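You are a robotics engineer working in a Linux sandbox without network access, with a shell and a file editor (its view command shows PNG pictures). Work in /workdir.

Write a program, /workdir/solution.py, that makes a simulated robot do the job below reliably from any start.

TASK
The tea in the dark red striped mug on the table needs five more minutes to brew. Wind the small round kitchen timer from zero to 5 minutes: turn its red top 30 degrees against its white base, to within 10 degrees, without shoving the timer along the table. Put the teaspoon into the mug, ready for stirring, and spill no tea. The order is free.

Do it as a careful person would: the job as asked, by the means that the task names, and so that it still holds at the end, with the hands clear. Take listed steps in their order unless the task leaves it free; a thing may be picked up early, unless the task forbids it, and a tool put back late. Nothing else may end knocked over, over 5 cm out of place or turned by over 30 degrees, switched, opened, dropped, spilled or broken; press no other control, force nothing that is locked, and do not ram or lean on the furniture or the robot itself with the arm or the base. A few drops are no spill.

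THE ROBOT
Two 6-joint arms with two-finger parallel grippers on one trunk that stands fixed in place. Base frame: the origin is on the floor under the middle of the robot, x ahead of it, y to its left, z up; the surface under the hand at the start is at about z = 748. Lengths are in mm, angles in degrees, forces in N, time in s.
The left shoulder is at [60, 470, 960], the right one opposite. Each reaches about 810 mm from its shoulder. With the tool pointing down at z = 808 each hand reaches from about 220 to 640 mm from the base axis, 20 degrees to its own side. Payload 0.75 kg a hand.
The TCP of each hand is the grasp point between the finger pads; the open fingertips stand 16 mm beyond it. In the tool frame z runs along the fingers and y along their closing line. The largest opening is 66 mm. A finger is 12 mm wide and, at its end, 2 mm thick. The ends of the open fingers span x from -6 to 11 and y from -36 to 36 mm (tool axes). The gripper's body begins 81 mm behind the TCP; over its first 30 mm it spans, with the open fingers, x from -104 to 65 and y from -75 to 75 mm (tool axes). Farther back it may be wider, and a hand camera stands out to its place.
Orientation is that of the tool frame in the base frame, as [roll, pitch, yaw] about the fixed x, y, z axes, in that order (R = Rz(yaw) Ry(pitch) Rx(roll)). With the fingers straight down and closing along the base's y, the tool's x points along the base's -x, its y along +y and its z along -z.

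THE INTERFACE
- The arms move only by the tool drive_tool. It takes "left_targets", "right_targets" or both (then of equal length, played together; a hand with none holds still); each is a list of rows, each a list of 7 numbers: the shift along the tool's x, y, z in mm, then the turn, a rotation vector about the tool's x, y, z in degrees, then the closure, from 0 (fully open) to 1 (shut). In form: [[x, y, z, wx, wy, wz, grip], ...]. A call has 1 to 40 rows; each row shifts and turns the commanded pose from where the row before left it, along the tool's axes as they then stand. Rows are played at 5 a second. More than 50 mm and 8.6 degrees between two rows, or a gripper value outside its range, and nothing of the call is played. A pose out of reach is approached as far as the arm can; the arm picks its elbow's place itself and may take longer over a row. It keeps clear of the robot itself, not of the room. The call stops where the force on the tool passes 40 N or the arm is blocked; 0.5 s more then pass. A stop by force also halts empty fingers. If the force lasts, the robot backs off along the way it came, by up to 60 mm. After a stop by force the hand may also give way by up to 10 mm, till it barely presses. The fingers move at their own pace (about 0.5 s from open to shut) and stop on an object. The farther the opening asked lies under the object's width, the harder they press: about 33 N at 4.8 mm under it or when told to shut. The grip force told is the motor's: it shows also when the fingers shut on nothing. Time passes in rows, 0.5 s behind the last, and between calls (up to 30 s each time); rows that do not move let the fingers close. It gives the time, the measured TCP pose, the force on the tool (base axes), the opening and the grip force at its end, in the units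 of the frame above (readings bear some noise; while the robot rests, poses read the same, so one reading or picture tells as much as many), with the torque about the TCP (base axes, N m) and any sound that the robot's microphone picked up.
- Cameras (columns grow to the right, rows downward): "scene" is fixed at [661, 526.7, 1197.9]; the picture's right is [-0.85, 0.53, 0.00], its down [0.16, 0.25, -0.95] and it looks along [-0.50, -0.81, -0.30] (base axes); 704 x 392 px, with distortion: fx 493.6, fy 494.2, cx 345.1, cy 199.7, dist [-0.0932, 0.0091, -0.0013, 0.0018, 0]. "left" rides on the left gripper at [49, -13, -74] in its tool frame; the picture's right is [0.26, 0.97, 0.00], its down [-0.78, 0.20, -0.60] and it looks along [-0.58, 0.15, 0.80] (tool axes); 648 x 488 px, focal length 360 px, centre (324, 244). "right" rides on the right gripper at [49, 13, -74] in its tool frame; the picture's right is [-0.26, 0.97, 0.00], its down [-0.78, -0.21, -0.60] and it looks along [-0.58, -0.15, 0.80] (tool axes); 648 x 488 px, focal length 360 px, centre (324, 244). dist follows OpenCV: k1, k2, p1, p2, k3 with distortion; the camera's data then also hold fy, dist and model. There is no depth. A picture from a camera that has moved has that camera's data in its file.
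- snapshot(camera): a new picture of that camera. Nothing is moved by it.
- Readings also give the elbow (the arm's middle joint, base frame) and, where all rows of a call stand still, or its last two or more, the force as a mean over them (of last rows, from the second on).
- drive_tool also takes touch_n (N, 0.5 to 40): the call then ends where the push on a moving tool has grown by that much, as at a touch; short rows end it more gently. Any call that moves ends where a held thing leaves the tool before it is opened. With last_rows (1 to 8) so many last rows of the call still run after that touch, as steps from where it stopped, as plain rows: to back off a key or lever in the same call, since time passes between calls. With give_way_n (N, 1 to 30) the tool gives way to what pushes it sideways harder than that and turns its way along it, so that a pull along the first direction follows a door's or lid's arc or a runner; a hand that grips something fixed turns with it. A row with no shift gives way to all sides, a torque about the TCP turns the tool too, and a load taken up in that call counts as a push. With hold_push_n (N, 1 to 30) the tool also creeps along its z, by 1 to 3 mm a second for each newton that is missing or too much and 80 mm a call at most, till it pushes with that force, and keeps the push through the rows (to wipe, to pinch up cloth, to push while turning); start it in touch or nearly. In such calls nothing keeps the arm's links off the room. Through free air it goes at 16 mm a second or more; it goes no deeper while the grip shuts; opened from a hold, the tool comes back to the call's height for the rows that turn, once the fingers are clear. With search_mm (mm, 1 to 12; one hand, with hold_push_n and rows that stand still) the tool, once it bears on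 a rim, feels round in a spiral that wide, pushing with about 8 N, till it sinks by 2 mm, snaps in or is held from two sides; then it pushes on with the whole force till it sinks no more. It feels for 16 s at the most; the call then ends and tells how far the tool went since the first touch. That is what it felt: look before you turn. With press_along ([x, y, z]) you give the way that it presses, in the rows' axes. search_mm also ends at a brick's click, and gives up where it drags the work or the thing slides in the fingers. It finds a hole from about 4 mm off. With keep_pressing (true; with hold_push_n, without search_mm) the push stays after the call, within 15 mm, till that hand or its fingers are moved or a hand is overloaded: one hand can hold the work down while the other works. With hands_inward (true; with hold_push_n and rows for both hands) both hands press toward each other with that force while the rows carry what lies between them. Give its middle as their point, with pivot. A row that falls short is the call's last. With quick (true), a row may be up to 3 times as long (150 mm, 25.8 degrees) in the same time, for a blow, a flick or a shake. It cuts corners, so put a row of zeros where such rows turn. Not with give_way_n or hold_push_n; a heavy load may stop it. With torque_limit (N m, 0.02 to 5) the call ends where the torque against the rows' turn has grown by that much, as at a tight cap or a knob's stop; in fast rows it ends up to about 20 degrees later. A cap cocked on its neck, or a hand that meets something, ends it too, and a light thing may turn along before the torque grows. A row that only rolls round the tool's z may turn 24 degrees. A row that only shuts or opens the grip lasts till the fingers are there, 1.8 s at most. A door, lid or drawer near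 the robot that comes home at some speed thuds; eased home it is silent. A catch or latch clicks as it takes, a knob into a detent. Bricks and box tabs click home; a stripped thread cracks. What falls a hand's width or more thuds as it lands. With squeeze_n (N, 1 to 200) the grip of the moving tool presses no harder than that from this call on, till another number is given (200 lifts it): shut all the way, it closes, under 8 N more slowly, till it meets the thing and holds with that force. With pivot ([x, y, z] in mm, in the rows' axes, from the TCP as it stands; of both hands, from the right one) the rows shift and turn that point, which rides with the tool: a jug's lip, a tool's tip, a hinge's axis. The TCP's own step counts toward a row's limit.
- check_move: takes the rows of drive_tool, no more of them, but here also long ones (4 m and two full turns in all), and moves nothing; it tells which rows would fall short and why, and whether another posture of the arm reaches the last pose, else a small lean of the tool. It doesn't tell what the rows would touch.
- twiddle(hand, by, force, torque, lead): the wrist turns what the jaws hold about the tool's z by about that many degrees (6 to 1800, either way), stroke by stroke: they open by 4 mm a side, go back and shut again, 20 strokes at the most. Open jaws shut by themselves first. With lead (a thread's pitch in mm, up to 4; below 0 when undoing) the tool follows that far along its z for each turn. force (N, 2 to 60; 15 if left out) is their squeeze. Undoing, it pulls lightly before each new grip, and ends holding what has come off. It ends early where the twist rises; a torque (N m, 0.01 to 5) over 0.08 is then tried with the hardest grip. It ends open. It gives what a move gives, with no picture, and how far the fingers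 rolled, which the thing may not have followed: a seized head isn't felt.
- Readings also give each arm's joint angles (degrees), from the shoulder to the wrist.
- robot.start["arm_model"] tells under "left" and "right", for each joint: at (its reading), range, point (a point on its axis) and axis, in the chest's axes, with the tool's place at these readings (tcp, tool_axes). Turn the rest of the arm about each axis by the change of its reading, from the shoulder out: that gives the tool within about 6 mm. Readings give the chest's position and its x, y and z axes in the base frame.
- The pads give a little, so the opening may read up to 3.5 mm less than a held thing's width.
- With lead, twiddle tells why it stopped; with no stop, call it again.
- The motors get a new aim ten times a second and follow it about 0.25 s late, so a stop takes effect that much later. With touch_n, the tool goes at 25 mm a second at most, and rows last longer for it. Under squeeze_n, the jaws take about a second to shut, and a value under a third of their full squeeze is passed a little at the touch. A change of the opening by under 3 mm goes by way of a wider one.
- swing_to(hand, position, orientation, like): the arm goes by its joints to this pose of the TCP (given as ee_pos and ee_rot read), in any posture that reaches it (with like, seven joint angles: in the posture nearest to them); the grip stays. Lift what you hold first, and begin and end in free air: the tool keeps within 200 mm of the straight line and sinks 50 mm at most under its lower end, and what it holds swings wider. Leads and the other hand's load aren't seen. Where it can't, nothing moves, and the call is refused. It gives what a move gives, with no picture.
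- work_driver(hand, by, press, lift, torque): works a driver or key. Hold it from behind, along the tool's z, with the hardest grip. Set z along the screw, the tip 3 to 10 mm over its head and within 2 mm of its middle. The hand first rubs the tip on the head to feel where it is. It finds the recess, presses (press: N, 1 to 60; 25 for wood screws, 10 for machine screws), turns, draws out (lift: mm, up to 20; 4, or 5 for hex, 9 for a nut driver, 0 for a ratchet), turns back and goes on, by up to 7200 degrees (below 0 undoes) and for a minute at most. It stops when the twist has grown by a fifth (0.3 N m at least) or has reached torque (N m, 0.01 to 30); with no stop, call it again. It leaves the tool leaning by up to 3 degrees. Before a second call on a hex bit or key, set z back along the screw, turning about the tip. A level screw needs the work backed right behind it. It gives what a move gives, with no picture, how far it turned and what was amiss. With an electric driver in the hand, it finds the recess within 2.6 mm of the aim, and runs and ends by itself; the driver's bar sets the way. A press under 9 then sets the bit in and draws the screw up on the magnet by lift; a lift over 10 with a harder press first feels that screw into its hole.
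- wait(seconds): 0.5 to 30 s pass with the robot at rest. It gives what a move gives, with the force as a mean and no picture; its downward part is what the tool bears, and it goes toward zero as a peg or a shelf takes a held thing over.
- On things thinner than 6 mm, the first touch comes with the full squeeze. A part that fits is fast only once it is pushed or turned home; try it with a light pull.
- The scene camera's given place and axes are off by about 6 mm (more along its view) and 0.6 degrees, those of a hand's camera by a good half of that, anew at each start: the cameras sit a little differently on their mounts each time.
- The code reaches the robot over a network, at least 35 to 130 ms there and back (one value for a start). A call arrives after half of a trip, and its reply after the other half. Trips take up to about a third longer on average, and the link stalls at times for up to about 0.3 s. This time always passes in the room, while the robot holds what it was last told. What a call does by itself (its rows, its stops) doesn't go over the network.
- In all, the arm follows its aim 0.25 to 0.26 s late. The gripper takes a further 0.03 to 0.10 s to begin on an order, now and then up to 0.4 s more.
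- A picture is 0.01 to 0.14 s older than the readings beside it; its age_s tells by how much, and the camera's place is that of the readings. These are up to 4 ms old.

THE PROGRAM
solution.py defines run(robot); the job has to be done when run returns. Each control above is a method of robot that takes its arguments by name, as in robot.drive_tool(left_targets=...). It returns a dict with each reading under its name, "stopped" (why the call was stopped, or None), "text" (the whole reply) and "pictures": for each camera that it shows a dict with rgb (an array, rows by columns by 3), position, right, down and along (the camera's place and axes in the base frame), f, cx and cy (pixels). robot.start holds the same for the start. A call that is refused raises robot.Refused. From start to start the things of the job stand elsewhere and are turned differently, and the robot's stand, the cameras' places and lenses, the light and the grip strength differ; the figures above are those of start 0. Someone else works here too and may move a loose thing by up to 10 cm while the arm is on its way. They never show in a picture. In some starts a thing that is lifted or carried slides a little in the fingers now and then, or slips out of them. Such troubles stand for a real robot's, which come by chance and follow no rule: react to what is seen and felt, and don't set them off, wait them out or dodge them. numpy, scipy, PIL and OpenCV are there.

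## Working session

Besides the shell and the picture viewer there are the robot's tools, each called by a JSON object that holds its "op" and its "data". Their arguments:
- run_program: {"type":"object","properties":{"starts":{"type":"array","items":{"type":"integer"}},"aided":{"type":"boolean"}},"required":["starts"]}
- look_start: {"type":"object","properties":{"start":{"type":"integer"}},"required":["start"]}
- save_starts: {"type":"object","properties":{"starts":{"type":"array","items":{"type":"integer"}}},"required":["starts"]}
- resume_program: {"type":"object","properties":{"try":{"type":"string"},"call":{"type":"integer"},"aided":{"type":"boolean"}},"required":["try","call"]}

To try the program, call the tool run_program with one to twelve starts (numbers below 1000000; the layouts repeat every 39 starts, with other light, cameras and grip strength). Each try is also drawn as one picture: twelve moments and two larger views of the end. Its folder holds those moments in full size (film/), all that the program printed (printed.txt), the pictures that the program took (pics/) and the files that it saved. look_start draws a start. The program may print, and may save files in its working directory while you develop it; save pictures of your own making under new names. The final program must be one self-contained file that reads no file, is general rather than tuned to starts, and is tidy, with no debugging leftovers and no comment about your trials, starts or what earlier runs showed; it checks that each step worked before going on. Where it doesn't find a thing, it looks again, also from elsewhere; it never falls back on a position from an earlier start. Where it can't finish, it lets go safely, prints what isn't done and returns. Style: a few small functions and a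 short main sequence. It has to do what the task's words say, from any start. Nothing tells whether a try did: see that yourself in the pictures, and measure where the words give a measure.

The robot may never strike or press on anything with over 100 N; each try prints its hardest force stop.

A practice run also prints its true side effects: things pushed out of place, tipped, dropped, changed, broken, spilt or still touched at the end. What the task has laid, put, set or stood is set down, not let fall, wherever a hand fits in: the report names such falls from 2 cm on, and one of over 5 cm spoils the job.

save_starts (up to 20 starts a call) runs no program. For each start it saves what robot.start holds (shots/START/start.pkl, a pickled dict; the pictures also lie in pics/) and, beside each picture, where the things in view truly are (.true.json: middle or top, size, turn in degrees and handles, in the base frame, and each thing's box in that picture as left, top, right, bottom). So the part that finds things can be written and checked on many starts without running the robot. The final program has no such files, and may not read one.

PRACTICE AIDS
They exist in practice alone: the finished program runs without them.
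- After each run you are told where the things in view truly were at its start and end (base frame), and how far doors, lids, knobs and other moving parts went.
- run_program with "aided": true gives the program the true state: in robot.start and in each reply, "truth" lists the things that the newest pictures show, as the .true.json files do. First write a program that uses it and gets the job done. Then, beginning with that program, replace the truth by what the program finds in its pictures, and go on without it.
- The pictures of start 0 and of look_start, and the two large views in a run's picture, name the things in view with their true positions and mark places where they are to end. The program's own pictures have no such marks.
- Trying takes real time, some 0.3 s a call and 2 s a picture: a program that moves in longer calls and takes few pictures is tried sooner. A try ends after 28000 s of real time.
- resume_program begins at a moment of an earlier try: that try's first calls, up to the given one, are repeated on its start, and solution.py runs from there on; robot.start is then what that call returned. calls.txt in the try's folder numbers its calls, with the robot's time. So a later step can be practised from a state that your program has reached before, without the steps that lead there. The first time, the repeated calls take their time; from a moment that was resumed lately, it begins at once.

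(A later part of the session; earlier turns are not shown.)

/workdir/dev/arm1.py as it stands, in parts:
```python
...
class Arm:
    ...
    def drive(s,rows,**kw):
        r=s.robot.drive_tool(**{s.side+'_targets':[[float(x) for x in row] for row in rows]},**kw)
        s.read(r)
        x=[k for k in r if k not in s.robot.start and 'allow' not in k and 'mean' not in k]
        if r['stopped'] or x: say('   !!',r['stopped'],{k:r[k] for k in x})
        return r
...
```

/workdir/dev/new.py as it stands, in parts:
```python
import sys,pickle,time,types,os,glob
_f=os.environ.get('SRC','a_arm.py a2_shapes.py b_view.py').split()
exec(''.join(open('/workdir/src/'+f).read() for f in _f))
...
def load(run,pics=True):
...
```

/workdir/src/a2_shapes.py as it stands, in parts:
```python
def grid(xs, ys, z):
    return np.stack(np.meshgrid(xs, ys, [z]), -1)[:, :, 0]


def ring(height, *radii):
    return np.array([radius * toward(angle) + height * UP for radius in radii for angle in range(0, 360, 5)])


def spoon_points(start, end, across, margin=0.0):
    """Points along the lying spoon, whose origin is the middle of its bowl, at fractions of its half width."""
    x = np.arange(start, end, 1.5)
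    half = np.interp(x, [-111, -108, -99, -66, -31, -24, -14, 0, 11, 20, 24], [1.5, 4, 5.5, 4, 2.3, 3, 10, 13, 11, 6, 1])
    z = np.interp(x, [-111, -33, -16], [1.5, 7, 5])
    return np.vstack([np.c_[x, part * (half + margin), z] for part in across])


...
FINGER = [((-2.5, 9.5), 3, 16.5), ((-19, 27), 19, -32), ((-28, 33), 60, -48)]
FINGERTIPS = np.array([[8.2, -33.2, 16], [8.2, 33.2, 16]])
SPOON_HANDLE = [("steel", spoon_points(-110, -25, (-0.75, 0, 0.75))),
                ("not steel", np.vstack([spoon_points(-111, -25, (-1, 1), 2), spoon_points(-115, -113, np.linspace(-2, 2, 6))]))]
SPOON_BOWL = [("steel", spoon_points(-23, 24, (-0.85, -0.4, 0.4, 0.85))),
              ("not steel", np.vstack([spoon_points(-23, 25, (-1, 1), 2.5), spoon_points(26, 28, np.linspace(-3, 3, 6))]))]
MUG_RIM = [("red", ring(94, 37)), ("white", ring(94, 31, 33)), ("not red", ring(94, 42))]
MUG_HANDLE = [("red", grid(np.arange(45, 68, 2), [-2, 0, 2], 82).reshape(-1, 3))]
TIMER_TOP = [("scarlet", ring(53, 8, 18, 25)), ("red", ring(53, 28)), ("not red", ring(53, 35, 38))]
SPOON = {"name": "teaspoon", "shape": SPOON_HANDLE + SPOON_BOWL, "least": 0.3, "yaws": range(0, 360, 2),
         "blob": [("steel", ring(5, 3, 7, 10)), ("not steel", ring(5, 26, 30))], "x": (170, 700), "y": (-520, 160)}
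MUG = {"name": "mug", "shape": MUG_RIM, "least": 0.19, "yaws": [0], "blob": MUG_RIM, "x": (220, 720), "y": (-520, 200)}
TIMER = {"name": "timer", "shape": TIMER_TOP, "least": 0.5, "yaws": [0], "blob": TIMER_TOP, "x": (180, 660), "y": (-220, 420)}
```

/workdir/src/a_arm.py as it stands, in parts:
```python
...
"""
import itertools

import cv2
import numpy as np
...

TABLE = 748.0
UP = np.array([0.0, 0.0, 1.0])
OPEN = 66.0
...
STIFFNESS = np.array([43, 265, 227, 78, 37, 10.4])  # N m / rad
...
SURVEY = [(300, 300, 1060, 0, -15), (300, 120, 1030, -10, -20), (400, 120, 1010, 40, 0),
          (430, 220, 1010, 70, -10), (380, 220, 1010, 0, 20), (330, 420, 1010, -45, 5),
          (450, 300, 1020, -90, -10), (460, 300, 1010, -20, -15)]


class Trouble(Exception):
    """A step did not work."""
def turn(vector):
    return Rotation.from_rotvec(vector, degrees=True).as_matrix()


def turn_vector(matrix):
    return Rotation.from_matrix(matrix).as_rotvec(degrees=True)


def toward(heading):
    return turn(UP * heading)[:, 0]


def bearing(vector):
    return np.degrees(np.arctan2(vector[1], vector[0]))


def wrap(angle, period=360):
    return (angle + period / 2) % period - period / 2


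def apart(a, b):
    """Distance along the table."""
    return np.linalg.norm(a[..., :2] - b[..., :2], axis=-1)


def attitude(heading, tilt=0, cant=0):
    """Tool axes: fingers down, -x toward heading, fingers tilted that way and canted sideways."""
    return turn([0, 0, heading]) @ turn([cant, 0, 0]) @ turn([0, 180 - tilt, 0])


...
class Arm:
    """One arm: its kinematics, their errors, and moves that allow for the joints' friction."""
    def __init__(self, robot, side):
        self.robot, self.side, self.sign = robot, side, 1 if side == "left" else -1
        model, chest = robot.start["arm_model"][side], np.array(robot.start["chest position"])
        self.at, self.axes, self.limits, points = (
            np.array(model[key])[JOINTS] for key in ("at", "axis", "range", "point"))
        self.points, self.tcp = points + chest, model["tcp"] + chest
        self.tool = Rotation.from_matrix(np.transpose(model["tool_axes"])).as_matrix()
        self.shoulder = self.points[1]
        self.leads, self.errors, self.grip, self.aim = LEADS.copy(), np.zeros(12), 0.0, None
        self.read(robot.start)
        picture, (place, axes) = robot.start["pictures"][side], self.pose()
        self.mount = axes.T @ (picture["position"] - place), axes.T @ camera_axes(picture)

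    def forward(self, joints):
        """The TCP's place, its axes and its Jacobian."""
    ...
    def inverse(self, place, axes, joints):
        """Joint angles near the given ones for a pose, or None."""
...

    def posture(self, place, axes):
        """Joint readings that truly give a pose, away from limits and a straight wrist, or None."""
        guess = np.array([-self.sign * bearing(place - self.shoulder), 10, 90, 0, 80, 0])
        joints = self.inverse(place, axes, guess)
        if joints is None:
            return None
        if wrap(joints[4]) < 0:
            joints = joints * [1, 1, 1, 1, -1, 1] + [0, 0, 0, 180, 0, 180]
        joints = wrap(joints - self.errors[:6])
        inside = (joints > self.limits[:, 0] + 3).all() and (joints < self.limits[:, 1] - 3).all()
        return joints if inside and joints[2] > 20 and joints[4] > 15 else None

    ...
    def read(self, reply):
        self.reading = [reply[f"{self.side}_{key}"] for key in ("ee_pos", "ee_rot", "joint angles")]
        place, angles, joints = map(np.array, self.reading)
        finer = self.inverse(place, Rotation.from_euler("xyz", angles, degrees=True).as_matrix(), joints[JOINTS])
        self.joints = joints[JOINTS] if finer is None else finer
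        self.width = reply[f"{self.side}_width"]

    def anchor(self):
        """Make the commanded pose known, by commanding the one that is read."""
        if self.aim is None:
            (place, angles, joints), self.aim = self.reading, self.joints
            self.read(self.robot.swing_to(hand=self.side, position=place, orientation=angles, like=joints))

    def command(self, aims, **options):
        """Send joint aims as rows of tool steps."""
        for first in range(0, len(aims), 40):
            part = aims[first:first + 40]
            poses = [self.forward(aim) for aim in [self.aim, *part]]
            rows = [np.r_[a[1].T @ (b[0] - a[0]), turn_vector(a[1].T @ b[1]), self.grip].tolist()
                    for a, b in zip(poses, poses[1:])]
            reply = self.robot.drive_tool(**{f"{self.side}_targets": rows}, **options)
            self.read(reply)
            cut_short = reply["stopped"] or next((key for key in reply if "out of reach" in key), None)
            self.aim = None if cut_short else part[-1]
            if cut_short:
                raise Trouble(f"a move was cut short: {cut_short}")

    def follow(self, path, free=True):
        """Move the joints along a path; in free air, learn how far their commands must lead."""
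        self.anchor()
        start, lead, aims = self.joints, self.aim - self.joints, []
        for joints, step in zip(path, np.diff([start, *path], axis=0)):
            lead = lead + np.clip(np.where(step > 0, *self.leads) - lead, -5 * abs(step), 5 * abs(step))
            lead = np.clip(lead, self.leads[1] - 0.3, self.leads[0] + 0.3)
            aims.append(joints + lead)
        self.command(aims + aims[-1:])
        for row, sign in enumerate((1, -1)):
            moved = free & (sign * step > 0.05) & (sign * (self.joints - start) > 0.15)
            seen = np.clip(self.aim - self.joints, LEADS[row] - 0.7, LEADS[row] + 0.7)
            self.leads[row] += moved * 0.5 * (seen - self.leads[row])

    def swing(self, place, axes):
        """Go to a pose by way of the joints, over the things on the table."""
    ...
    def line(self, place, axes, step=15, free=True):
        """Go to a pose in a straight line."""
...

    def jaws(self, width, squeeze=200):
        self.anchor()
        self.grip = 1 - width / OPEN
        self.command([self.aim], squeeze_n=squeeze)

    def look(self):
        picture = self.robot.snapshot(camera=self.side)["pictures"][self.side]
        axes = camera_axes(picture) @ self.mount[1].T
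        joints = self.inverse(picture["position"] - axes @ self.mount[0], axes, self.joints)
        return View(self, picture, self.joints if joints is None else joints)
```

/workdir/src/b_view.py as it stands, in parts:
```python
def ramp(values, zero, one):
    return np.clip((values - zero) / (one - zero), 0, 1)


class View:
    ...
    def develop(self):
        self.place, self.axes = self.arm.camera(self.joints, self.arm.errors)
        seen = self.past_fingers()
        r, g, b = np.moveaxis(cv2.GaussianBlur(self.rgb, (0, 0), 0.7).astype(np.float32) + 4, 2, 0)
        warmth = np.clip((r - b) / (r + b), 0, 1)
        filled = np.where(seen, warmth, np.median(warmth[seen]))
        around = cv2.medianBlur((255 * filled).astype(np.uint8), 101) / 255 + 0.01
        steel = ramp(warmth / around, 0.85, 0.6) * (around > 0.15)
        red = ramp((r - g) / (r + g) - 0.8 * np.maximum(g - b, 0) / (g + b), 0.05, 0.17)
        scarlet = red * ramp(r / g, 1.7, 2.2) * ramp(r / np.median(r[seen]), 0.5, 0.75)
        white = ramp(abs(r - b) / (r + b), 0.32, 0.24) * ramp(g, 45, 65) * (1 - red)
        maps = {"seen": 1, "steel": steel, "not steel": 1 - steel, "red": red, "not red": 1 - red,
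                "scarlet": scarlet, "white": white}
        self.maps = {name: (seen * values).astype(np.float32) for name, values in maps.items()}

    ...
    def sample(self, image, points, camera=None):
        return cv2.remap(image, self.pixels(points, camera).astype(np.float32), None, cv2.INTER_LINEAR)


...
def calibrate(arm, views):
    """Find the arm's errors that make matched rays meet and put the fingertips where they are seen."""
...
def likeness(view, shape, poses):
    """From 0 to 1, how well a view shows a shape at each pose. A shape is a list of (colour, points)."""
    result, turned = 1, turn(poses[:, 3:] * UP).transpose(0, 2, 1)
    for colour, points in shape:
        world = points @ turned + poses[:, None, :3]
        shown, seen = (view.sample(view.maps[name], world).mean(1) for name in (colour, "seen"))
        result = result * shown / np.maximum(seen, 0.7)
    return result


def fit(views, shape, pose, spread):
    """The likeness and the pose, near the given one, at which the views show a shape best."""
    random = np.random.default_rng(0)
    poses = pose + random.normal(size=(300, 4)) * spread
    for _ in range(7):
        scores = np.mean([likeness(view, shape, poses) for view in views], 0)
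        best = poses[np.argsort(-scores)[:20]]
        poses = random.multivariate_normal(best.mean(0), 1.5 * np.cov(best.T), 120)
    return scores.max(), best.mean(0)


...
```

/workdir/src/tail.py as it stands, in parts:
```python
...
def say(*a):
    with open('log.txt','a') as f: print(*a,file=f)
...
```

View /workdir/dev/g.png

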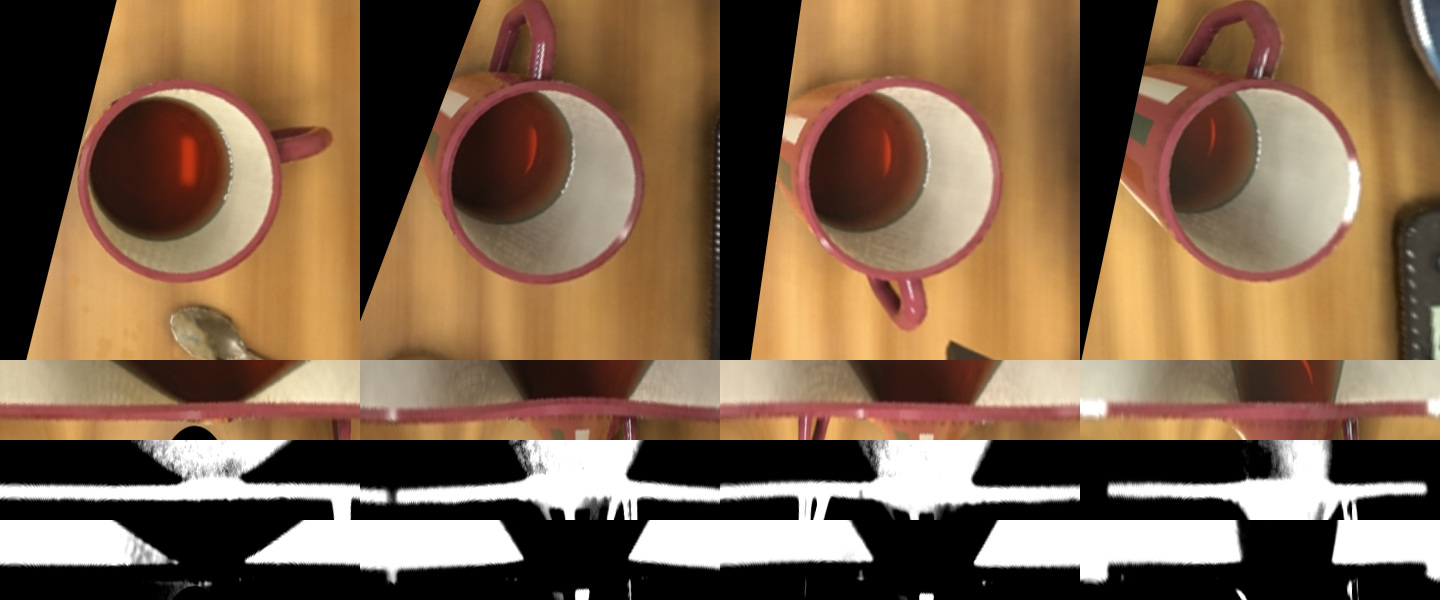

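```bash
cd /workdir/src && python3 - <<'EOF'
a=open('a_arm.py').read()
a=a.replace('TABLE = 748.0\n','').replace("(380, 220, 1010, 0, 20)","(360, 180, 1010, -30, 15)")
a=a.replace("import itertools\n","import itertools\nfrom collections import namedtuple\n")
a=a.replace("        self.shoulder = self.points[1]\n","        self.shoulder, self.table = self.points[1], 750.0\n")
old=a[a.index("    def command(self"):a.index("    def follow(self")]
new='''    def drive(self, steps, **options):
        """Send tool steps. The commanded pose counts as unknown afterwards."""
        self.aim = None
        rows = [np.r_[step, self.grip].tolist() for step in steps]
        reply = self.robot.drive_tool(**{f"{self.side}_targets": rows}, **options)
        self.read(reply)
        cut_short = reply["stopped"] or next((key for key in reply if "out of reach" in key), None)
        if cut_short:
            raise Trouble(cut_short)

    def command(self, aims, **options):
        """Send joint aims."""
        poses = [self.forward(aim)[:2] for aim in [self.aim, *aims]]
        steps = [np.r_[axes.T @ (goal - place), turn_vector(axes.T @ goal_axes)]
                 for (place, axes), (goal, goal_axes) in zip(poses, poses[1:])]
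        for first in range(0, len(steps), 40):
            self.drive(steps[first:first + 40], **options)
        self.aim = aims[-1]

'''
a=a.replace(old,new)
old=a[a.index("    def jaws(self"):a.index("    def look(self")]
new='''    def rise(self, height):
        """Go up to a height, drawing in toward the shoulder where the reach calls for it."""
        place, axes = self.pose()
        if place[2] < height:
            goals = (np.r_[place[:2], height] + back * toward(bearing(self.shoulder - place)) for back in range(0, 150, 15))
            self.line(next((goal for goal in goals if self.posture(goal, axes) is not None), np.r_[place[:2], height]), axes)

    def park(self):
        self.swing(np.array([300, self.sign * 470, 1080]), attitude(0))

    def jaws(self, width, squeeze=200):
        self.anchor()
        self.grip = 1 - width / OPEN
        self.command([self.aim], squeeze_n=squeeze)

    def touch_table(self, width, rows):
        """Creep down to a light touch, and keep it while the fingers go to a width."""
        self.grip = 1 - width / OPEN
        self.drive(np.zeros((rows, 6)), hold_push_n=2, press_along=(-UP @ self.pose()[1]).tolist())

'''
a=a.replace(old,new)
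open('a_arm.py','w').write(a)

s=open('a2_shapes.py').read()
s=s[:s.index("SPOON_HANDLE =")]+'''# A shape is a list of colours, each with the points of the thing that should show it.
SPOON_HANDLE = [("steel", spoon_points(-110, -25, (-0.75, 0, 0.75))), ("wood", spoon_points(-111, -25, (-1, 1), 2))]
SPOON_BOWL = [("steel", spoon_points(-23, 24, (-0.85, -0.4, 0.4, 0.85))),
              ("wood", np.vstack([spoon_points(-23, 25, (-1, 1), 2.5), spoon_points(26, 28, np.linspace(-3, 3, 6))]))]
MUG_RIM = [("red", ring(94, 38.3, 39.7)), ("white", ring(94, 33, 35)), ("not red", ring(94, 43.5))]
MUG_HANDLE = [("red", grid(np.arange(46, 68, 2), [-2, 0, 2], 80).reshape(-1, 3))]
TIMER_TOP = [("scarlet", ring(53, 8, 18, 25)), ("red", ring(53, 28)), ("not red", ring(53, 35, 38))]
# Radius and height of the circles that make the outline of the timer's red top.
DOME = [(30.6, 49.5), (28.1, 55.8), (23.9, 58.1), (19.4, 60.0)]

# The round blob is sought first, then the whole shape at each yaw; least is the likeness that counts as found.
Thing = namedtuple("Thing", "name height blob shape yaws least")
SPOON = Thing("teaspoon", 5, [("steel", ring(5, 3, 7, 10)), ("wood", ring(5, 26, 30))],
              SPOON_HANDLE + SPOON_BOWL, range(0, 360, 2), 0.25)
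MUG = Thing("mug", 94, MUG_RIM, MUG_RIM, [0], 0.2)
TIMER = Thing("timer", 53, TIMER_TOP, TIMER_TOP, [0], 0.6)


'''
open('a2_shapes.py','w').write(s)

b=open('b_view.py').read()
b=b.replace('''        maps = {"seen": 1, "steel": steel, "not steel": 1 - steel, "red": red, "not red": 1 - red,
                "scarlet": scarlet, "white": white}''','''        wood = (1 - steel) * (1 - red) * ramp(warmth, 0.1, 0.2)
        maps = {"seen": 1, "steel": steel, "wood": wood, "red": red, "not red": 1 - red,
                "scarlet": scarlet, "white": white}''')
b=b.replace(" A shape is a list of (colour, points).","")
b=b[:b.index("def fit(views")]+'''def fit(view, shape, pose, spread):
    """The likeness and the pose, near the given one, at which a view shows a shape best."""
    random = np.random.default_rng(0)
    poses = pose + random.normal(size=(300, 4)) * spread
    for _ in range(7):
        scores = likeness(view, shape, poses)
        best = poses[np.argsort(-scores)[:20]]
        poses = random.multivariate_normal(best.mean(0), 1.5 * np.cov(best.T), 120)
    return scores.max(), best.mean(0)


def spot(view, thing):
    """The likeness and the pose of what looks most like the thing anywhere on the table."""
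    places, scores = grid(np.arange(170, 690, 2.0), np.arange(-540, 420, 2.0), view.arm.table), 1
    for colour, points in thing.blob:
        kernel = np.histogram2d(points[:, 1], points[:, 0], [np.arange(-45, 46, 2)] * 2)[0] / len(points)
        scores = scores * cv2.filter2D(view.sample(view.maps[colour], places + UP * thing.height), -1, kernel)
    peaks = np.where(scores == cv2.dilate(scores, np.ones((9, 9))), scores, 0)
    found = []
    for place in places.reshape(-1, 3)[np.argsort(-peaks.ravel())[:5]]:
        poses = np.array([[*place, yaw] for yaw in thing.yaws])
        found.append(fit(view, thing.shape, poses[likeness(view, thing.shape, poses).argmax()], [3, 3, 0, 2]))
    return max(found, key=lambda hit: hit[0])


def pick_out(views, thing):
    """The pose of the thing on which the views agree best, or None."""
    scores, poses = map(np.array, zip(*[spot(view, thing) for view in views]))
    scores[scores < thing.least] = 0
    support = (apart(poses[:, None], poses) < 30) @ scores ** 2 * scores
    return poses[support.argmax()] if support.any() else None


'''
open('b_view.py','w').write(b)
EOF
cat > c_task.py <<'EOF'
def tour(arm, stations):
    """Take a picture from each station; they are given for the left hand and mirrored for the right."""
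    views = []
    for x, y, z, heading, tilt in stations:
        arm.swing(np.array([x, arm.sign * y, z]), attitude(arm.sign * heading, tilt))
        views.append(arm.look())
    return views


def look_at(arm, target, distance):
    """Take a picture of a point from above, clear of the fingers, as steeply as the reach allows."""
    on_tool = arm.mount[0] + distance * np.array([-0.33, 0.09 * arm.sign, 0.94])
    for tilt in range(-15, 60, 5):
        axes = attitude(bearing(target - arm.shoulder), tilt)
        place = target - axes @ on_tool
        place[2] = max(place[2], CLEAR)
        if arm.posture(place, axes) is not None:
            arm.swing(place, axes)
            return arm.look()
    raise Trouble("a place to look from is out of reach")


def find(arm, thing, last_seen):
    """A fresh view of a thing and its pose. If it is not where it was last seen, the table is searched."""
    for stations in ([], SEARCH, [(x, y, z, heading + 60, tilt) for x, y, z, heading, tilt in SEARCH]):
        hint = pick_out(tour(arm, stations), thing) if stations else last_seen[thing.name]
        if hint is not None:
            view = look_at(arm, hint[:3] + UP * thing.height - 40 * (thing is SPOON) * toward(hint[3]), 320 - thing.height)
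            score, pose = spot(view, thing)
            if score > thing.least:
                last_seen[thing.name] = pose
                return view, pose
    raise Trouble(f"the {thing.name} was not found")


def find_mug(arm, last_seen):
    """A view of the mug and its pose, whose yaw points along its handle."""
    view, mug = find(arm, MUG, last_seen)
    poses = np.array([[*mug[:3], yaw] for yaw in range(0, 360, 4)])
    return view, poses[likeness(view, MUG_HANDLE, poses).argmax()]


def obstacles(mug, timer):
    """Upright cylinders (x, y, radius, top) for the mug, its handle, the robot's stand and the timer."""
    posts = [(*(mug[:3] + out * toward(mug[3]))[:2], radius, mug[2] + top)
             for out, radius, top in ((0, 41, 95), (48, 14, 87), (64, 14, 87))]
    return np.array(posts + [(-9830, 0, 10000, 835)] + ([] if timer is None else [(*timer[:2], 45, mug[2] + 60)]))


def clearance(place, axes, posts):
    """The gap between the nearly shut hand and the obstacles."""
    points = (HAND @ axes.T + place)[:, None]
    return np.maximum(apart(points, posts) - posts[:, 2], points[..., 2] - posts[:, 3]).min()


def over_handle(spoon, slant, height):
    """The tool's pose with the fingertips at a height over the spoon's handle, the bowl toward its +x."""
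    twist, tilt, cant = slant
    axes = attitude(spoon[3] + 180 + twist, tilt, cant)
    return spoon[:3] + GRIP_AT * toward(spoon[3]) + UP * height - axes @ PINCH, axes


def plan_pinch(arm, spoon, posts):
    """The most upright slant (twist, tilt, cant) in which the hand gets at the spoon's handle."""
    def cost(slant):
        gap = clearance(*over_handle(spoon, slant, 0), posts)
        return abs(np.add(slant, [0, 4, 0])) @ [2, 1, 2] + 2 * max(0, 12 - gap) + 10 * max(0, 4 - gap)

    for slant in sorted(itertools.product((0, -12, 12), range(-16, 25, 4), range(-12, 13, 4)), key=cost):
        if all(arm.posture(*over_handle(spoon, slant, height), margin=5) is not None for height in (-5, HOVER)):
            return slant
    raise Trouble("the teaspoon is out of reach")


def follow_spoon(arm, spoon):
    """The spoon's pose, corrected by a close look at its handle."""
    score, pose = fit(arm.look(), SPOON_HANDLE, np.r_[spoon[:2], arm.table, spoon[3]], [2, 2, 0, 0.5])
    if score < 0.3:
        raise Trouble("the teaspoon is no longer under the hand")
    along = toward(pose[3])
    return pose - np.r_[along * ((pose - spoon)[:3] @ along), 0]


def pick_up_spoon(arm, spoon, posts):
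    """Pinch the handle and lift. Gives the tool's pose at the pinch and the spoon's tip in the tool's frame."""
    slant = plan_pinch(arm, spoon, posts)
    arm.swing(*over_handle(spoon, slant, HOVER))
    arm.jaws(AJAR)
    for height in (90, 50, 28, 14):
        arm.line(*over_handle(spoon, slant, height), step=10)
        spoon = follow_spoon(arm, spoon)
    arm.touch_table(AJAR, 10)
    place, axes = arm.pose()
    level = (place + axes @ PINCH)[2] - abs(axes[2, :2]) @ [5, AJAR / 2]
    if abs(level - arm.table) > 10:
        raise Trouble("the fingertips did not come down on the table")
    arm.table = level
    spoon = follow_spoon(arm, spoon)
    arm.touch_table(0, 4)
    place, axes = arm.pose()
    if not 5 < arm.width < 13:
        arm.jaws(AJAR)
        raise Trouble("the fingers missed the teaspoon")
    arm.line(place + UP * 15, axes, step=4, free=False)
    arm.line(place + UP * HOVER, axes)
    return (place, axes), (spoon[:3] + 24 * toward(spoon[3]) + 6 * UP - place) @ axes * [1, 0, 1]


def over_mug(mug, tip, heading, height):
    """The tool's pose with the leaning spoon's tip at a height on its way to the mug's floor."""
    axes = attitude(heading, 90 - LEAN - np.degrees(np.arctan2(tip[2] - 10, tip[0])))
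    back = np.interp(height, [10, 90], [20, 0])
    return mug[:3] + UP * height - back * toward(heading) - axes @ tip, axes


def plan_lean(arm, mug, tip, posts):
    """The heading toward which to lean the spoon: within reach, clear of things, in sight of the other hand."""
    choices = []
    for heading in range(-140, 141, 10):
        poses = [over_mug(mug, tip, heading, height) for height in (10, 160)]
        postures = [arm.posture(*pose, margin=5) for pose in poses]
        if all(joints is not None for joints in postures):
            gap, bend = clearance(*poses[0], posts[1:]), min(joints[4] for joints in postures)
            choices.append((abs(heading + 60 * arm.sign) / 4 + 3 * max(0, 25 - gap) + max(0, 40 - bend), heading))
    if not choices:
        raise Trouble("the mug is out of reach")
    return min(choices)[1]


def watch_mug(arm, mug):
    """The mug's place as the free hand sees it from the side."""
    heading, reach = bearing(mug[:3] - arm.shoulder), min(apart(mug, arm.shoulder) - 280, 650)
    try:
        for aside in (0, -12, 12):
            arm.swing(np.r_[(arm.shoulder + reach * toward(heading))[:2], 1020], attitude(heading + aside, 34 + abs(aside) / 2))
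            score, pose = spot(arm.look(), MUG)
            if score > MUG.least:
                return pose[:2]
    finally:
        arm.park()
    raise Trouble("the free hand does not see the mug")


def stand_spoon(hand, watcher, tip, mug, offset, timer):
    """Lower the held spoon to the mug's floor and let go; offset leads from the watcher's frame to the hand's."""
    for _ in range(4):
        heading = plan_lean(hand, mug, tip, obstacles(mug, timer))
        hand.swing(*over_mug(mug, tip, heading, 160))
        hand.line(*over_mug(mug, tip, heading, 115))
        now = watch_mug(watcher, mug) + offset
        if apart(now, mug) < 5:
            break
        hand.line(*over_mug(mug, tip, heading, 160))
        mug = np.r_[now, mug[2:]]
    else:
        raise Trouble("the mug does not stay in its place")
    if hand.width < 3:
        raise Trouble("the teaspoon slipped out of the fingers")
    for height, step in ((90, 8), (25, 8), (11, 4)):
        hand.line(*over_mug(mug, tip, heading, height), step=step, free=False)
    hand.jaws(AJAR)
    place, axes = hand.pose()
    hand.line(place - 30 * axes[:, 2] + 15 * UP, axes, step=6, free=False)


def spoon_in_mug(view, mug):
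    """Whether a handle crosses the mug's rim: a streak that differs from what lies on both sides of it."""
    return streak(view, mug) > 0.06


def streak(view, mug):
    points = np.array([ring(z, r) for r, z in np.linspace((27, 80), (50, 116), 16)]) + mug[:3]
    colours = view.sample(view.rgb, points) + 10.0
    tints = colours / colours.sum(2, keepdims=True)
    contrast = np.minimum(*(abs(tints - np.roll(tints, side, 1)).sum(2) for side in (-3, 3)))
    return np.median(contrast, 0).max()


def put_spoon_in_mug(hand, watcher, last_seen):
    view, mug = find_mug(hand, last_seen)
    if spoon_in_mug(view, mug):
        return
    side_on = watch_mug(watcher, mug)
    pinch, tip = pick_up_spoon(hand, find(hand, SPOON, last_seen)[1], obstacles(mug, last_seen[TIMER.name]))
    mug[:3] = spot(view, MUG)[1][:3]
    try:
        stand_spoon(hand, watcher, tip, mug, mug[:2] - side_on, last_seen[TIMER.name])
    except Trouble:
        if 3 < hand.width < 13:
            lay_back(hand, *pinch)
        raise
    withdraw(hand)
    if not spoon_in_mug(*find_mug(hand, last_seen)):
        raise Trouble("the teaspoon is not seen in the mug")


def lay_back(arm, place, axes):
    """Lay the held spoon down where it was picked up."""
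    arm.rise(CLEAR + 20)
    arm.swing(place + UP * HOVER, axes)
    arm.line(place + UP * 12, axes, step=8)
    arm.touch_table(0, 8)
    arm.jaws(AJAR)


def withdraw(arm):
    """Take the empty hand up, clear of everything on the table, and open it."""
    arm.rise(arm.table + HOVER)
    arm.rise(CLEAR)
    arm.jaws(OPEN)


def outline_timer(view, timer):
    """The timer's exact pose, from the outline of its red top."""
    red, green = view.rgb[..., 0].astype(float), view.rgb[..., 1]
    mask = cv2.morphologyEx(((red / 2 > green) & (red > 70)).astype(np.uint8), cv2.MORPH_OPEN, np.ones((3, 3)))
    edge = np.argwhere(mask > cv2.erode(mask, cv2.getStructuringElement(cv2.MORPH_CROSS, (3, 3))))[:, ::-1]
    rays = view.rays(edge) @ view.axes.T

    def misses(place, rays):
        return np.min([apart(view.place + rays * (place[2] + height - view.place[2]) / rays[:, 2:], place) - radius
                       for radius, height in DOME], 0)

    if likeness(view, TIMER_TOP, timer[None])[0] > 0.4:
        rays = rays[abs(misses(timer, rays)) < 5]
        result = least_squares(misses, timer[:3], loss="cauchy", f_scale=0.4, args=(rays,))
        if (abs(result.fun) < 0.7).sum() > 120 and abs(result.x[2] - timer[2]) < 12:
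            return np.r_[result.x, 0]
    raise Trouble("the timer is no longer under the hand")


def over_timer(timer, heading, tilt, height):
    """The tool's pose with the pads at a height over their place on the timer's top."""
    axes = attitude(heading, tilt)
    return timer[:3] + UP * (46.5 + height) - axes @ PADS, axes


def read_scale(arm, timer, heading, tilt):
    """Look at the timer from the side. Gives its pose, the bearing of a number and that of the pointer, or None."""
    place, axes = over_timer(timer, heading, max(tilt, 20), 55)
    arm.line(place - 45 * toward(heading), axes)
    view = arm.look()
    timer = outline_timer(view, fit(view, TIMER_TOP, timer, [4, 4, 0, 0])[1])
    bearings = bearing(view.place - timer[:3]) + np.arange(-57, 57, 0.5)
    wall = np.array([timer[:3] + 31 * toward(angle) for angle in bearings])
    shades = view.sample(view.rgb[..., 0], np.array([wall + UP * z for z in np.arange(44, 48, 0.5)])).mean(0)
    paper = cv2.morphologyEx(shades[None], cv2.MORPH_CLOSE, np.ones((1, 45)))[0]
    ink = np.maximum(0.88 - shades / paper, 0)
    numbers = ink @ np.exp(6j * np.radians(bearings))
    if abs(numbers) < 0.5 * ink.sum() + 0.3:
        raise Trouble("the timer's scale cannot be read")
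    mark = view.sample(view.maps["red"], np.array([wall + UP * z for z in range(25, 31)])).mean(0) > 0.6
    pointer = bearings[mark].mean() if mark.sum() > 3 and np.ptp(bearings[mark]) < 12 else None
    return timer, np.angle(numbers, deg=True) / 6, pointer


def turn_top(arm, timer, angle):
    """Turn the gripped top clockwise about the timer's axis, pressing lightly so that the base stays put."""
    place, axes = arm.pose()
    path = [arm.joints + arm.errors[:6]]
    for step in turn(np.outer(np.linspace(0, -angle, 9)[1:], UP)):
        path.append(arm.inverse(timer[:3] + step @ (place - timer[:3]), step @ axes, path[-1]))
    aims = arm.aim + path - path[0]
    press = np.degrees(np.degrees(arm.forward(path[0])[2][2]) / 1000 * -PRESS / STIFFNESS)
    arm.command([aims[0] + press / 2, aims[0] + press, *(aims + press), aims[-1] + press, aims[-1] + press / 2, aims[-1]])


def wind_by(arm, timer, heading, tilt, angle):
    """Come down over the timer's top, turn it by an angle and let go."""
    for height in (50, 35, 25, 18, 11, 5, 0):
        arm.line(*over_timer(timer, heading + angle / 2, tilt, height), step=4 + height / 10)
        if height in (35, 18, 0):
            timer = outline_timer(arm.look(), timer)
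    try:
        arm.jaws(0, squeeze=25)
        if not 56 < arm.width < 64:
            raise Trouble("the fingers missed the timer's top")
        turn_top(arm, timer, angle)
    finally:
        arm.jaws(OPEN)
    place, axes = arm.pose()
    arm.line(place + UP * 45, axes, step=7, free=False)


def wind_timer(arm, last_seen, scale):
    """Wind until the scale shows five minutes. scale keeps the last reading and its number's bearing."""
    timer = find(arm, TIMER, last_seen)[1]
    heading = bearing(timer[:3] - arm.shoulder)
    tilts = [tilt for tilt in range(0, 31, 3)
             if all(arm.posture(*over_timer(timer, heading + side, tilt, 50), margin=5) is not None for side in (-16, 16))]
    if not tilts:
        raise Trouble("the timer is out of reach")
    arm.swing(*over_timer(timer - np.r_[45 * toward(heading), 0], heading, max(tilts[0], 20), 130))
    for _ in range(4):
        timer, number, pointer = read_scale(arm, timer, heading, tilts[0])
        if pointer is not None:
            scale["wound"] = wrap(pointer - number - 25, 60) + 25
        elif scale["number"] is not None:
            scale["wound"] = wrap(scale["wound"] + scale["number"] - number - 25, 60) + 25
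        scale["number"] = None
        if abs(scale["wound"] - FIVE_MINUTES) < 4.5:
            return
        wind_by(arm, timer, heading, tilts[0], FIVE_MINUTES + 1.5 - scale["wound"])
        scale["number"] = number
    raise Trouble("the timer does not come to five minutes")


def keep_trying(step, arm, *arguments):
    """Do a step, starting it afresh after any trouble. Tells whether it got done."""
    for _ in range(6):
        try:
            step(arm, *arguments)
            return True
        except (Trouble, arm.robot.Refused) as trouble:
            print(f"{step.__name__}: {trouble}")
        finally:
            withdraw(arm)
    return False


def run(robot):
    left, right = Arm(robot, "left"), Arm(robot, "right")
    views = []
    for arm, other in ((left, right), (right, left)):
        other.park()
        views += tour(arm, SURVEY)
        calibrate(arm, views[-len(SURVEY):])
    last_seen = {thing.name: pick_out(views, thing) for thing in (SPOON, MUG, TIMER)}
    if not keep_trying(put_spoon_in_mug, right, left, last_seen):
        print("Not done: the teaspoon is not in the mug.")
    timer = last_seen[TIMER.name]
    winder = right if timer is not None and timer[1] < 0 else left
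    if winder is left:
        right.park()
    if not keep_trying(wind_timer, winder, last_seen, {"wound": 0.0, "number": None}):
        print("Not done: the timer is not wound to five minutes.")
EOF
python3 - <<'EOF'
a=open('a_arm.py').read()
a=a.replace("def posture(self, place, axes):","def posture(self, place, axes, margin=0):")
a=a.replace('''        inside = (joints > self.limits[:, 0] + 3).all() and (joints < self.limits[:, 1] - 3).all()
        return joints if inside and joints[2] > 20 and joints[4] > 15 else None''','''        room = [*(joints - self.limits[:, 0] - 1), *(self.limits[:, 1] - joints - 1), joints[2] - 17, joints[4] - 15]
        return joints if min(room) > margin else None''')
a=a.replace('''          (450, 300, 1020, -90, -10), (460, 300, 1010, -20, -15)]
''','''          (450, 300, 1020, -90, -10), (460, 300, 1010, -20, -15)]
SEARCH = [(330, 380, 1040, -20, -10), (520, 380, 1030, -10, 5), (480, 200, 1030, -30, 5),
          (300, 200, 1040, -50, -10), (260, 20, 1030, -65, 0), (400, 70, 1020, -50, 15)]
''')
open('a_arm.py','w').write(a)
s=open('a2_shapes.py').read()
s=s.replace('''FINGERTIPS = np.array([[8.2, -33.2, 16], [8.2, 33.2, 16]])
''','''FINGERTIPS = np.array([[8.2, -33.2, 16], [8.2, 33.2, 16]])
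AJAR = 28.0
# Points on the hand with its fingers ajar, as rows across it: x, half width and z.
HAND = np.array([[x, part * half, z] for part in np.linspace(-1, 1, 7) for x, half, z in [
    (-2, 17, 16), (9, 17, 16), (-10, 24, -8), (18, 24, -8), (-19, 31, -32), (27, 31, -32), (-22, 39, -60),
    (27, 39, -60), (-20, 75, -81), (20, 75, -81), (52, 30, -62), (65, 30, -72), (-60, 22, -108), (-104, 22, -108)]])
PINCH = np.array([3.5, 0.0, 16.0])  # the point of the tool that pinches the spoon
PADS = np.array([1.5, 0.0, 9.0])  # the point of the tool that goes on the timer's axis
GRIP_AT = -88.0  # where the spoon is pinched, from the middle of its bowl
HOVER = 135.0  # height of the fingertips over the table at which they pass over the mug
CLEAR = 985.0  # z of the TCP at which the hand passes over everything
LEAN = 27.0  # of the spoon as it goes into the mug
PRESS = 6.0  # N, on the timer as it is wound
FIVE_MINUTES = 30.0
''')
open('a2_shapes.py','w').write(s)
EOF
cat > trace.py <<'EOF'

TRACE=['pick_out','find','find_mug','plan_pinch','follow_spoon','pick_up_spoon','plan_lean','watch_mug','stand_spoon','streak','lay_back','outline_timer','read_scale','turn_top','wind_by','keep_trying','tour']
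EOF
cat >> tail.py <<'EOF'
_fit=fit
def fit(v,shape,*a):
    r=_fit(v,shape,*a)
    if _STACK[-1:]==['follow_spoon']: say('      score %.2f'%r[0])
    return r
_spot=spot
def spot(v,t):
    r=_spot(v,t)
    if _STACK[-1:]!=['pick_out']: say('      spot',v.n,t.name,'%.2f'%r[0],r[1])
    return r
EOF
cat > build.sh <<'EOF'
#!/bin/bash
cd /workdir/src; cat a_arm.py a2_shapes.py b_view.py c_task.py > final.py
if [ "$1" = final ]; then cp final.py ../solution.py; else cat final.py trace.py tail.py > ../solution.py; fi
python3 -m py_compile ../solution.py && wc -l final.py; rm -rf ../__pycache__
EOF
chmod +x build.sh; ./build.sh; sed -i "s/'a_arm.py a2_shapes.py b_view.py'/'final.py'/" ../dev/new.py
cd ../dev; cat > t5.py <<'EOF'
from new import *
for run in ('011_start39','011_start41','011_start42','011_start43'):
    S,A,V,TR=load(run,lambda n,v:n<17 or v['side']=='left' or n==36)
    for th in (SPOON,MUG,TIMER):
        t=time.time();print(th.name,*[f'{s:.2f}@{p[0]:.0f},{p[1]:.0f}' for s,p in[spot(v,th) for v in V] if s>.1],f'{time.time()-t:.1f}s')
    print([(v.n,round(streak(v,spot(v,MUG)[1]),3)) for v in V if v.n in(16,36)])
a=A['right'];a.errors*=0
print([a.posture(np.array([x,-y,z]),attitude(-h-d,t),5) is not None for d in(0,60) for x,y,z,h,t in SEARCH],[a.posture(np.array([x,-y,z]),attitude(-h,t),5) is not None for x,y,z,h,t in SURVEY])
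EOF
python3 t5.py
```

```text
751 final.py
teaspoon 0.10@240,271 0.17@679,-66 0.11@232,338 0.15@684,-291 0.43@442,-182 0.14@366,210 0.44@446,-176 0.66@446,-175 0.65@447,-174 0.50@448,-175 0.63@447,-175 0.12@498,-472 0.43@448,-176 0.40@448,-176 0.48@447,-176 0.16@691,-51 0.17@691,-51 0.17@689,-51 0.17@687,-52 0.15@683,-155 3.9s
mug 0.16@684,184 0.15@646,414 0.17@673,210 0.17@691,211 0.14@688,194 0.52@414,-273 0.12@415,-271 0.62@415,-273 0.54@414,-272 0.43@414,-274 0.69@415,-273 0.94@415,-273 0.69@414,-273 0.33@403,-280 0.31@403,-280 0.18@404,-282 0.29@403,-280 0.63@414,-273 3.0s
timer 0.42@603,347 0.42@600,53 0.33@610,326 0.15@598,162 0.38@597,336 0.32@595,91 0.72@313,14 0.41@620,349 0.42@601,57 0.41@597,41 0.41@621,75 0.20@390,-280 0.18@389,-280 0.17@389,-280 0.18@390,-280 0.11@411,-276 3.3s
[(16, np.float64(0.033)), (36, np.float64(0.114))]
teaspoon 0.11@339,314 0.15@658,-40 0.16@264,324 0.22@173,328 0.18@662,-201 0.59@350,-288 0.10@538,-149 0.20@167,-257 0.53@352,-287 0.13@640,-360 0.81@351,-290 0.27@359,-282 0.22@357,-278 0.13@631,-183 0.15@670,-377 0.13@684,-248 0.14@659,-189 0.13@665,-193 0.14@630,-182 3.9s
mug 0.15@683,424 0.11@601,4 0.14@606,425 0.12@607,27 0.15@628,-13 0.12@652,197 0.42@474,-171 0.47@475,-170 0.66@477,-173 0.40@474,-174 0.50@475,-178 0.50@478,-176 0.11@672,-279 0.59@477,-174 0.45@502,-172 0.43@502,-172 0.34@501,-172 0.46@502,-172 0.58@477,-175 2.8s
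timer 0.41@568,356 0.42@570,60 0.31@575,337 0.32@579,189 0.38@564,347 0.42@561,364 0.94@463,-14 0.40@585,360 0.12@464,-185 0.96@437,-18 0.40@438,-20 0.25@437,-22 0.33@539,26 0.95@440,-23 0.95@439,-21 0.98@463,-16 0.98@463,-16 0.98@462,-15 0.98@462,-15 0.95@439,-21 3.1s
[(16, np.float64(0.055)), (36, np.float64(0.066))]
teaspoon 0.21@680,-26 0.13@339,314 0.12@687,-253 0.42@363,-155 0.16@510,-423 0.57@364,-145 0.29@366,-145 0.13@594,-421 0.12@685,-124 0.18@694,23 0.13@691,24 0.18@588,-426 2.9s
mug 0.15@602,427 0.11@694,207 0.15@633,43 0.10@690,234 0.42@522,-269 0.10@522,-267 0.44@523,-266 0.45@523,-268 0.37@521,-270 0.54@522,-269 0.60@523,-269 0.63@522,-268 2.1s
timer 0.40@610,390 0.88@550,63 0.32@615,371 0.21@606,144 0.30@601,154 0.83@550,64 0.93@549,64 0.28@616,336 0.20@509,-269 0.20@509,-253 0.12@509,-257 0.16@506,-264 0.26@666,161 0.91@543,74 2.3s
[(16, np.float64(0.036))]
teaspoon 0.17@202,251 0.15@211,15 0.13@280,415 0.17@212,249 0.59@420,-215 0.11@670,254 0.11@521,-408 0.65@439,-233 0.76@440,-233 0.16@440,-235 0.12@509,-445 0.48@441,-237 0.49@440,-235 0.72@440,-234 0.29@420,-218 0.28@420,-218 0.26@421,-218 0.27@421,-217 3.8s
mug 0.10@588,417 0.15@655,120 0.45@599,-181 0.12@597,-180 0.12@599,-181 0.40@597,-180 0.38@600,-183 0.41@600,-182 0.48@599,-182 0.51@580,-159 0.51@580,-159 0.51@580,-158 0.52@580,-158 2.7s
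timer 0.26@653,214 0.94@415,115 0.98@417,114 0.26@645,213 0.35@645,176 0.95@415,115 0.37@668,156 0.21@582,-178 0.14@573,-163 0.21@570,-178 0.14@591,-176 0.89@446,93 0.16@579,-179 0.22@653,130 0.19@569,-153 0.21@654,130 0.20@655,128 3.1s
[(16, np.float64(0.048)), (36, np.float64(0.145))]
[True, True, True, True, True, True, True, True, True, True, True, True] [True, True, True, True, True, True, True, True]
```

```bash
cd /workdir/src && sed -i 's/streak(view, mug) > 0.06/streak(view, mug) > 0.085/' c_task.py && ./build.sh
```

```text
751 final.py
```

{"op": "run_program", "data": {"starts": [40,42,43], "aided": true}}

```text
start 40: the program ran to its end; ended at 188 s after 112 calls; force stops 0; side effects: none; picture: runs/012_start40/film.png
truly, at the start (base frame, mm): dial middle [314.0, 33.0, 796.0], turned to 0.0 degrees (shut 0.0, open 355.0); teaspoon middle [497.0, -180.0, 752.0], turned 1.0 degrees; red mug middle [490.0, -355.0, 796.0], turned 146.0 degrees; lid middle [300.0, 261.0, 941.0], turned -90.0 degrees; kitchen timer middle [314.0, 33.0, 765.0], turned 149.0 degrees; orange juice bottle middle [300.0, 261.0, 847.0], turned -90.0 degrees; bread bin lid middle [635.0, 150.0, 864.0], turned to -0.0 degrees (shut 0.0, open 78.0); satsuma middle [672.0, -390.0, 783.0], turned -8.0 degrees
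truly, at the end (base frame, mm): dial middle [314.0, 33.0, 796.0], turned to 30.1 degrees (shut 0.0, open 355.0); teaspoon middle [510.0, -352.0, 811.0], turned -121.0 degrees; red mug middle [490.0, -355.0, 796.0], turned 146.0 degrees; lid middle [300.0, 261.0, 941.0], turned -90.0 degrees; kitchen timer middle [314.0, 33.0, 765.0], turned 149.0 degrees; orange juice bottle middle [300.0, 261.0, 847.0], turned -90.0 degrees; bread bin lid middle [635.0, 150.0, 864.0], turned to -0.0 degrees (shut 0.0, open 78.0)
truly, parts that move: dial turns from 0 (shut) to 355 (open) degrees: 0 at the start, 0 to 31.1 on the way, 30.1 at the end; bread bin lid turns from 0 (shut) to 78 (open) degrees: -0 at the start, -0 to -0 on the way, -0 at the end; kitchen scale tare button slides from 0 (shut) to 2 (open) mm: -0 at the start, -0 to -0 on the way, -0 at the end

start 42: the program ran to its end; ended at 187 s after 105 calls; force stops 0; side effects: none; picture: runs/012_start42/film.png
truly, at the start (base frame, mm): dial middle [556.0, 70.0, 796.0], turned to 0.0 degrees (shut 0.0, open 355.0); teaspoon middle [329.0, -145.0, 752.0], turned -8.0 degrees; red mug middle [534.0, -261.0, 796.0], turned 77.0 degrees; lid middle [350.0, 303.0, 941.0], turned -90.0 degrees; orange juice bottle middle [350.0, 303.0, 847.0], turned -90.0 degrees; kitchen timer middle [556.0, 70.0, 765.0], turned -103.0 degrees
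truly, at the end (base frame, mm): dial middle [554.0, 70.0, 796.0], turned to 29.5 degrees (shut 0.0, open 355.0); teaspoon middle [327.0, -194.0, 752.0], turned -30.0 degrees; red mug middle [534.0, -261.0, 796.0], turned 77.0 degrees; kitchen timer middle [554.0, 70.0, 765.0], turned -104.0 degrees; bread bin lid middle [685.0, 250.0, 864.0], turned to -0.0 degrees (shut 0.0, open 78.0); lid middle [350.0, 303.0, 941.0], turned -90.0 degrees; orange juice bottle middle [350.0, 303.0, 847.0], turned -90.0 degrees; bread bin middle [751.0, 250.0, 840.0], turned -90.0 degrees; kitchen scale tare button middle [694.0, -125.0, 767.0], slid to -0.0 (shut 0.0, open 2.0); kitchen scale middle [780.0, -70.0, 757.0], turned -90.0 degrees
truly, parts that move: dial turns from 0 (shut) to 355 (open) degrees: 0 at the start, 0 to 30.7 on the way, 29.5 at the end; bread bin lid turns from 0 (shut) to 78 (open) degrees: -0 at the start, -0 to -0 on the way, -0 at the end; kitchen scale tare button slides from 0 (shut) to 2 (open) mm: -0 at the start, -0 to -0 on the way, -0 at the end
put_spoon_in_mug: the teaspoon is no longer under the hand
put_spoon_in_mug: the fingers missed the teaspoon

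start 43: the program ran to its end; ended at 108 s after 65 calls; force stops 0; side effects: none; picture: runs/012_start43/film.png
truly, at the start (base frame, mm): dial middle [420.0, 114.0, 796.0], turned to 0.0 degrees (shut 0.0, open 355.0); teaspoon middle [433.0, -174.0, 752.0], turned -100.0 degrees; red mug middle [587.0, -173.0, 796.0], turned -74.0 degrees; kitchen timer middle [420.0, 114.0, 765.0], turned -31.0 degrees; lid middle [318.0, 480.0, 941.0], turned -90.0 degrees; orange juice bottle middle [318.0, 480.0, 847.0], turned -90.0 degrees
truly, at the end (base frame, mm): dial middle [419.0, 114.0, 796.0], turned to 30.6 degrees (shut 0.0, open 355.0); teaspoon middle [433.0, -174.0, 752.0], turned -100.0 degrees; red mug middle [587.0, -173.0, 796.0], turned -74.0 degrees; kitchen timer middle [419.0, 114.0, 765.0], turned -30.0 degrees; lid middle [318.0, 480.0, 941.0], turned -90.0 degrees; bread bin lid middle [734.0, 300.0, 864.0], turned to -0.0 degrees (shut 0.0, open 78.0)
truly, parts that move: dial turns from 0 (shut) to 355 (open) degrees: 0 at the start, 0 to 31.8 on the way, 30.6 at the end; bread bin lid turns from 0 (shut) to 78 (open) degrees: -0 at the start, -0 to -0 on the way, -0 at the end; kitchen scale tare button slides from 0 (shut) to 2 (open) mm: -0 at the start, -0 to -0 on the way, -0 at the end
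```

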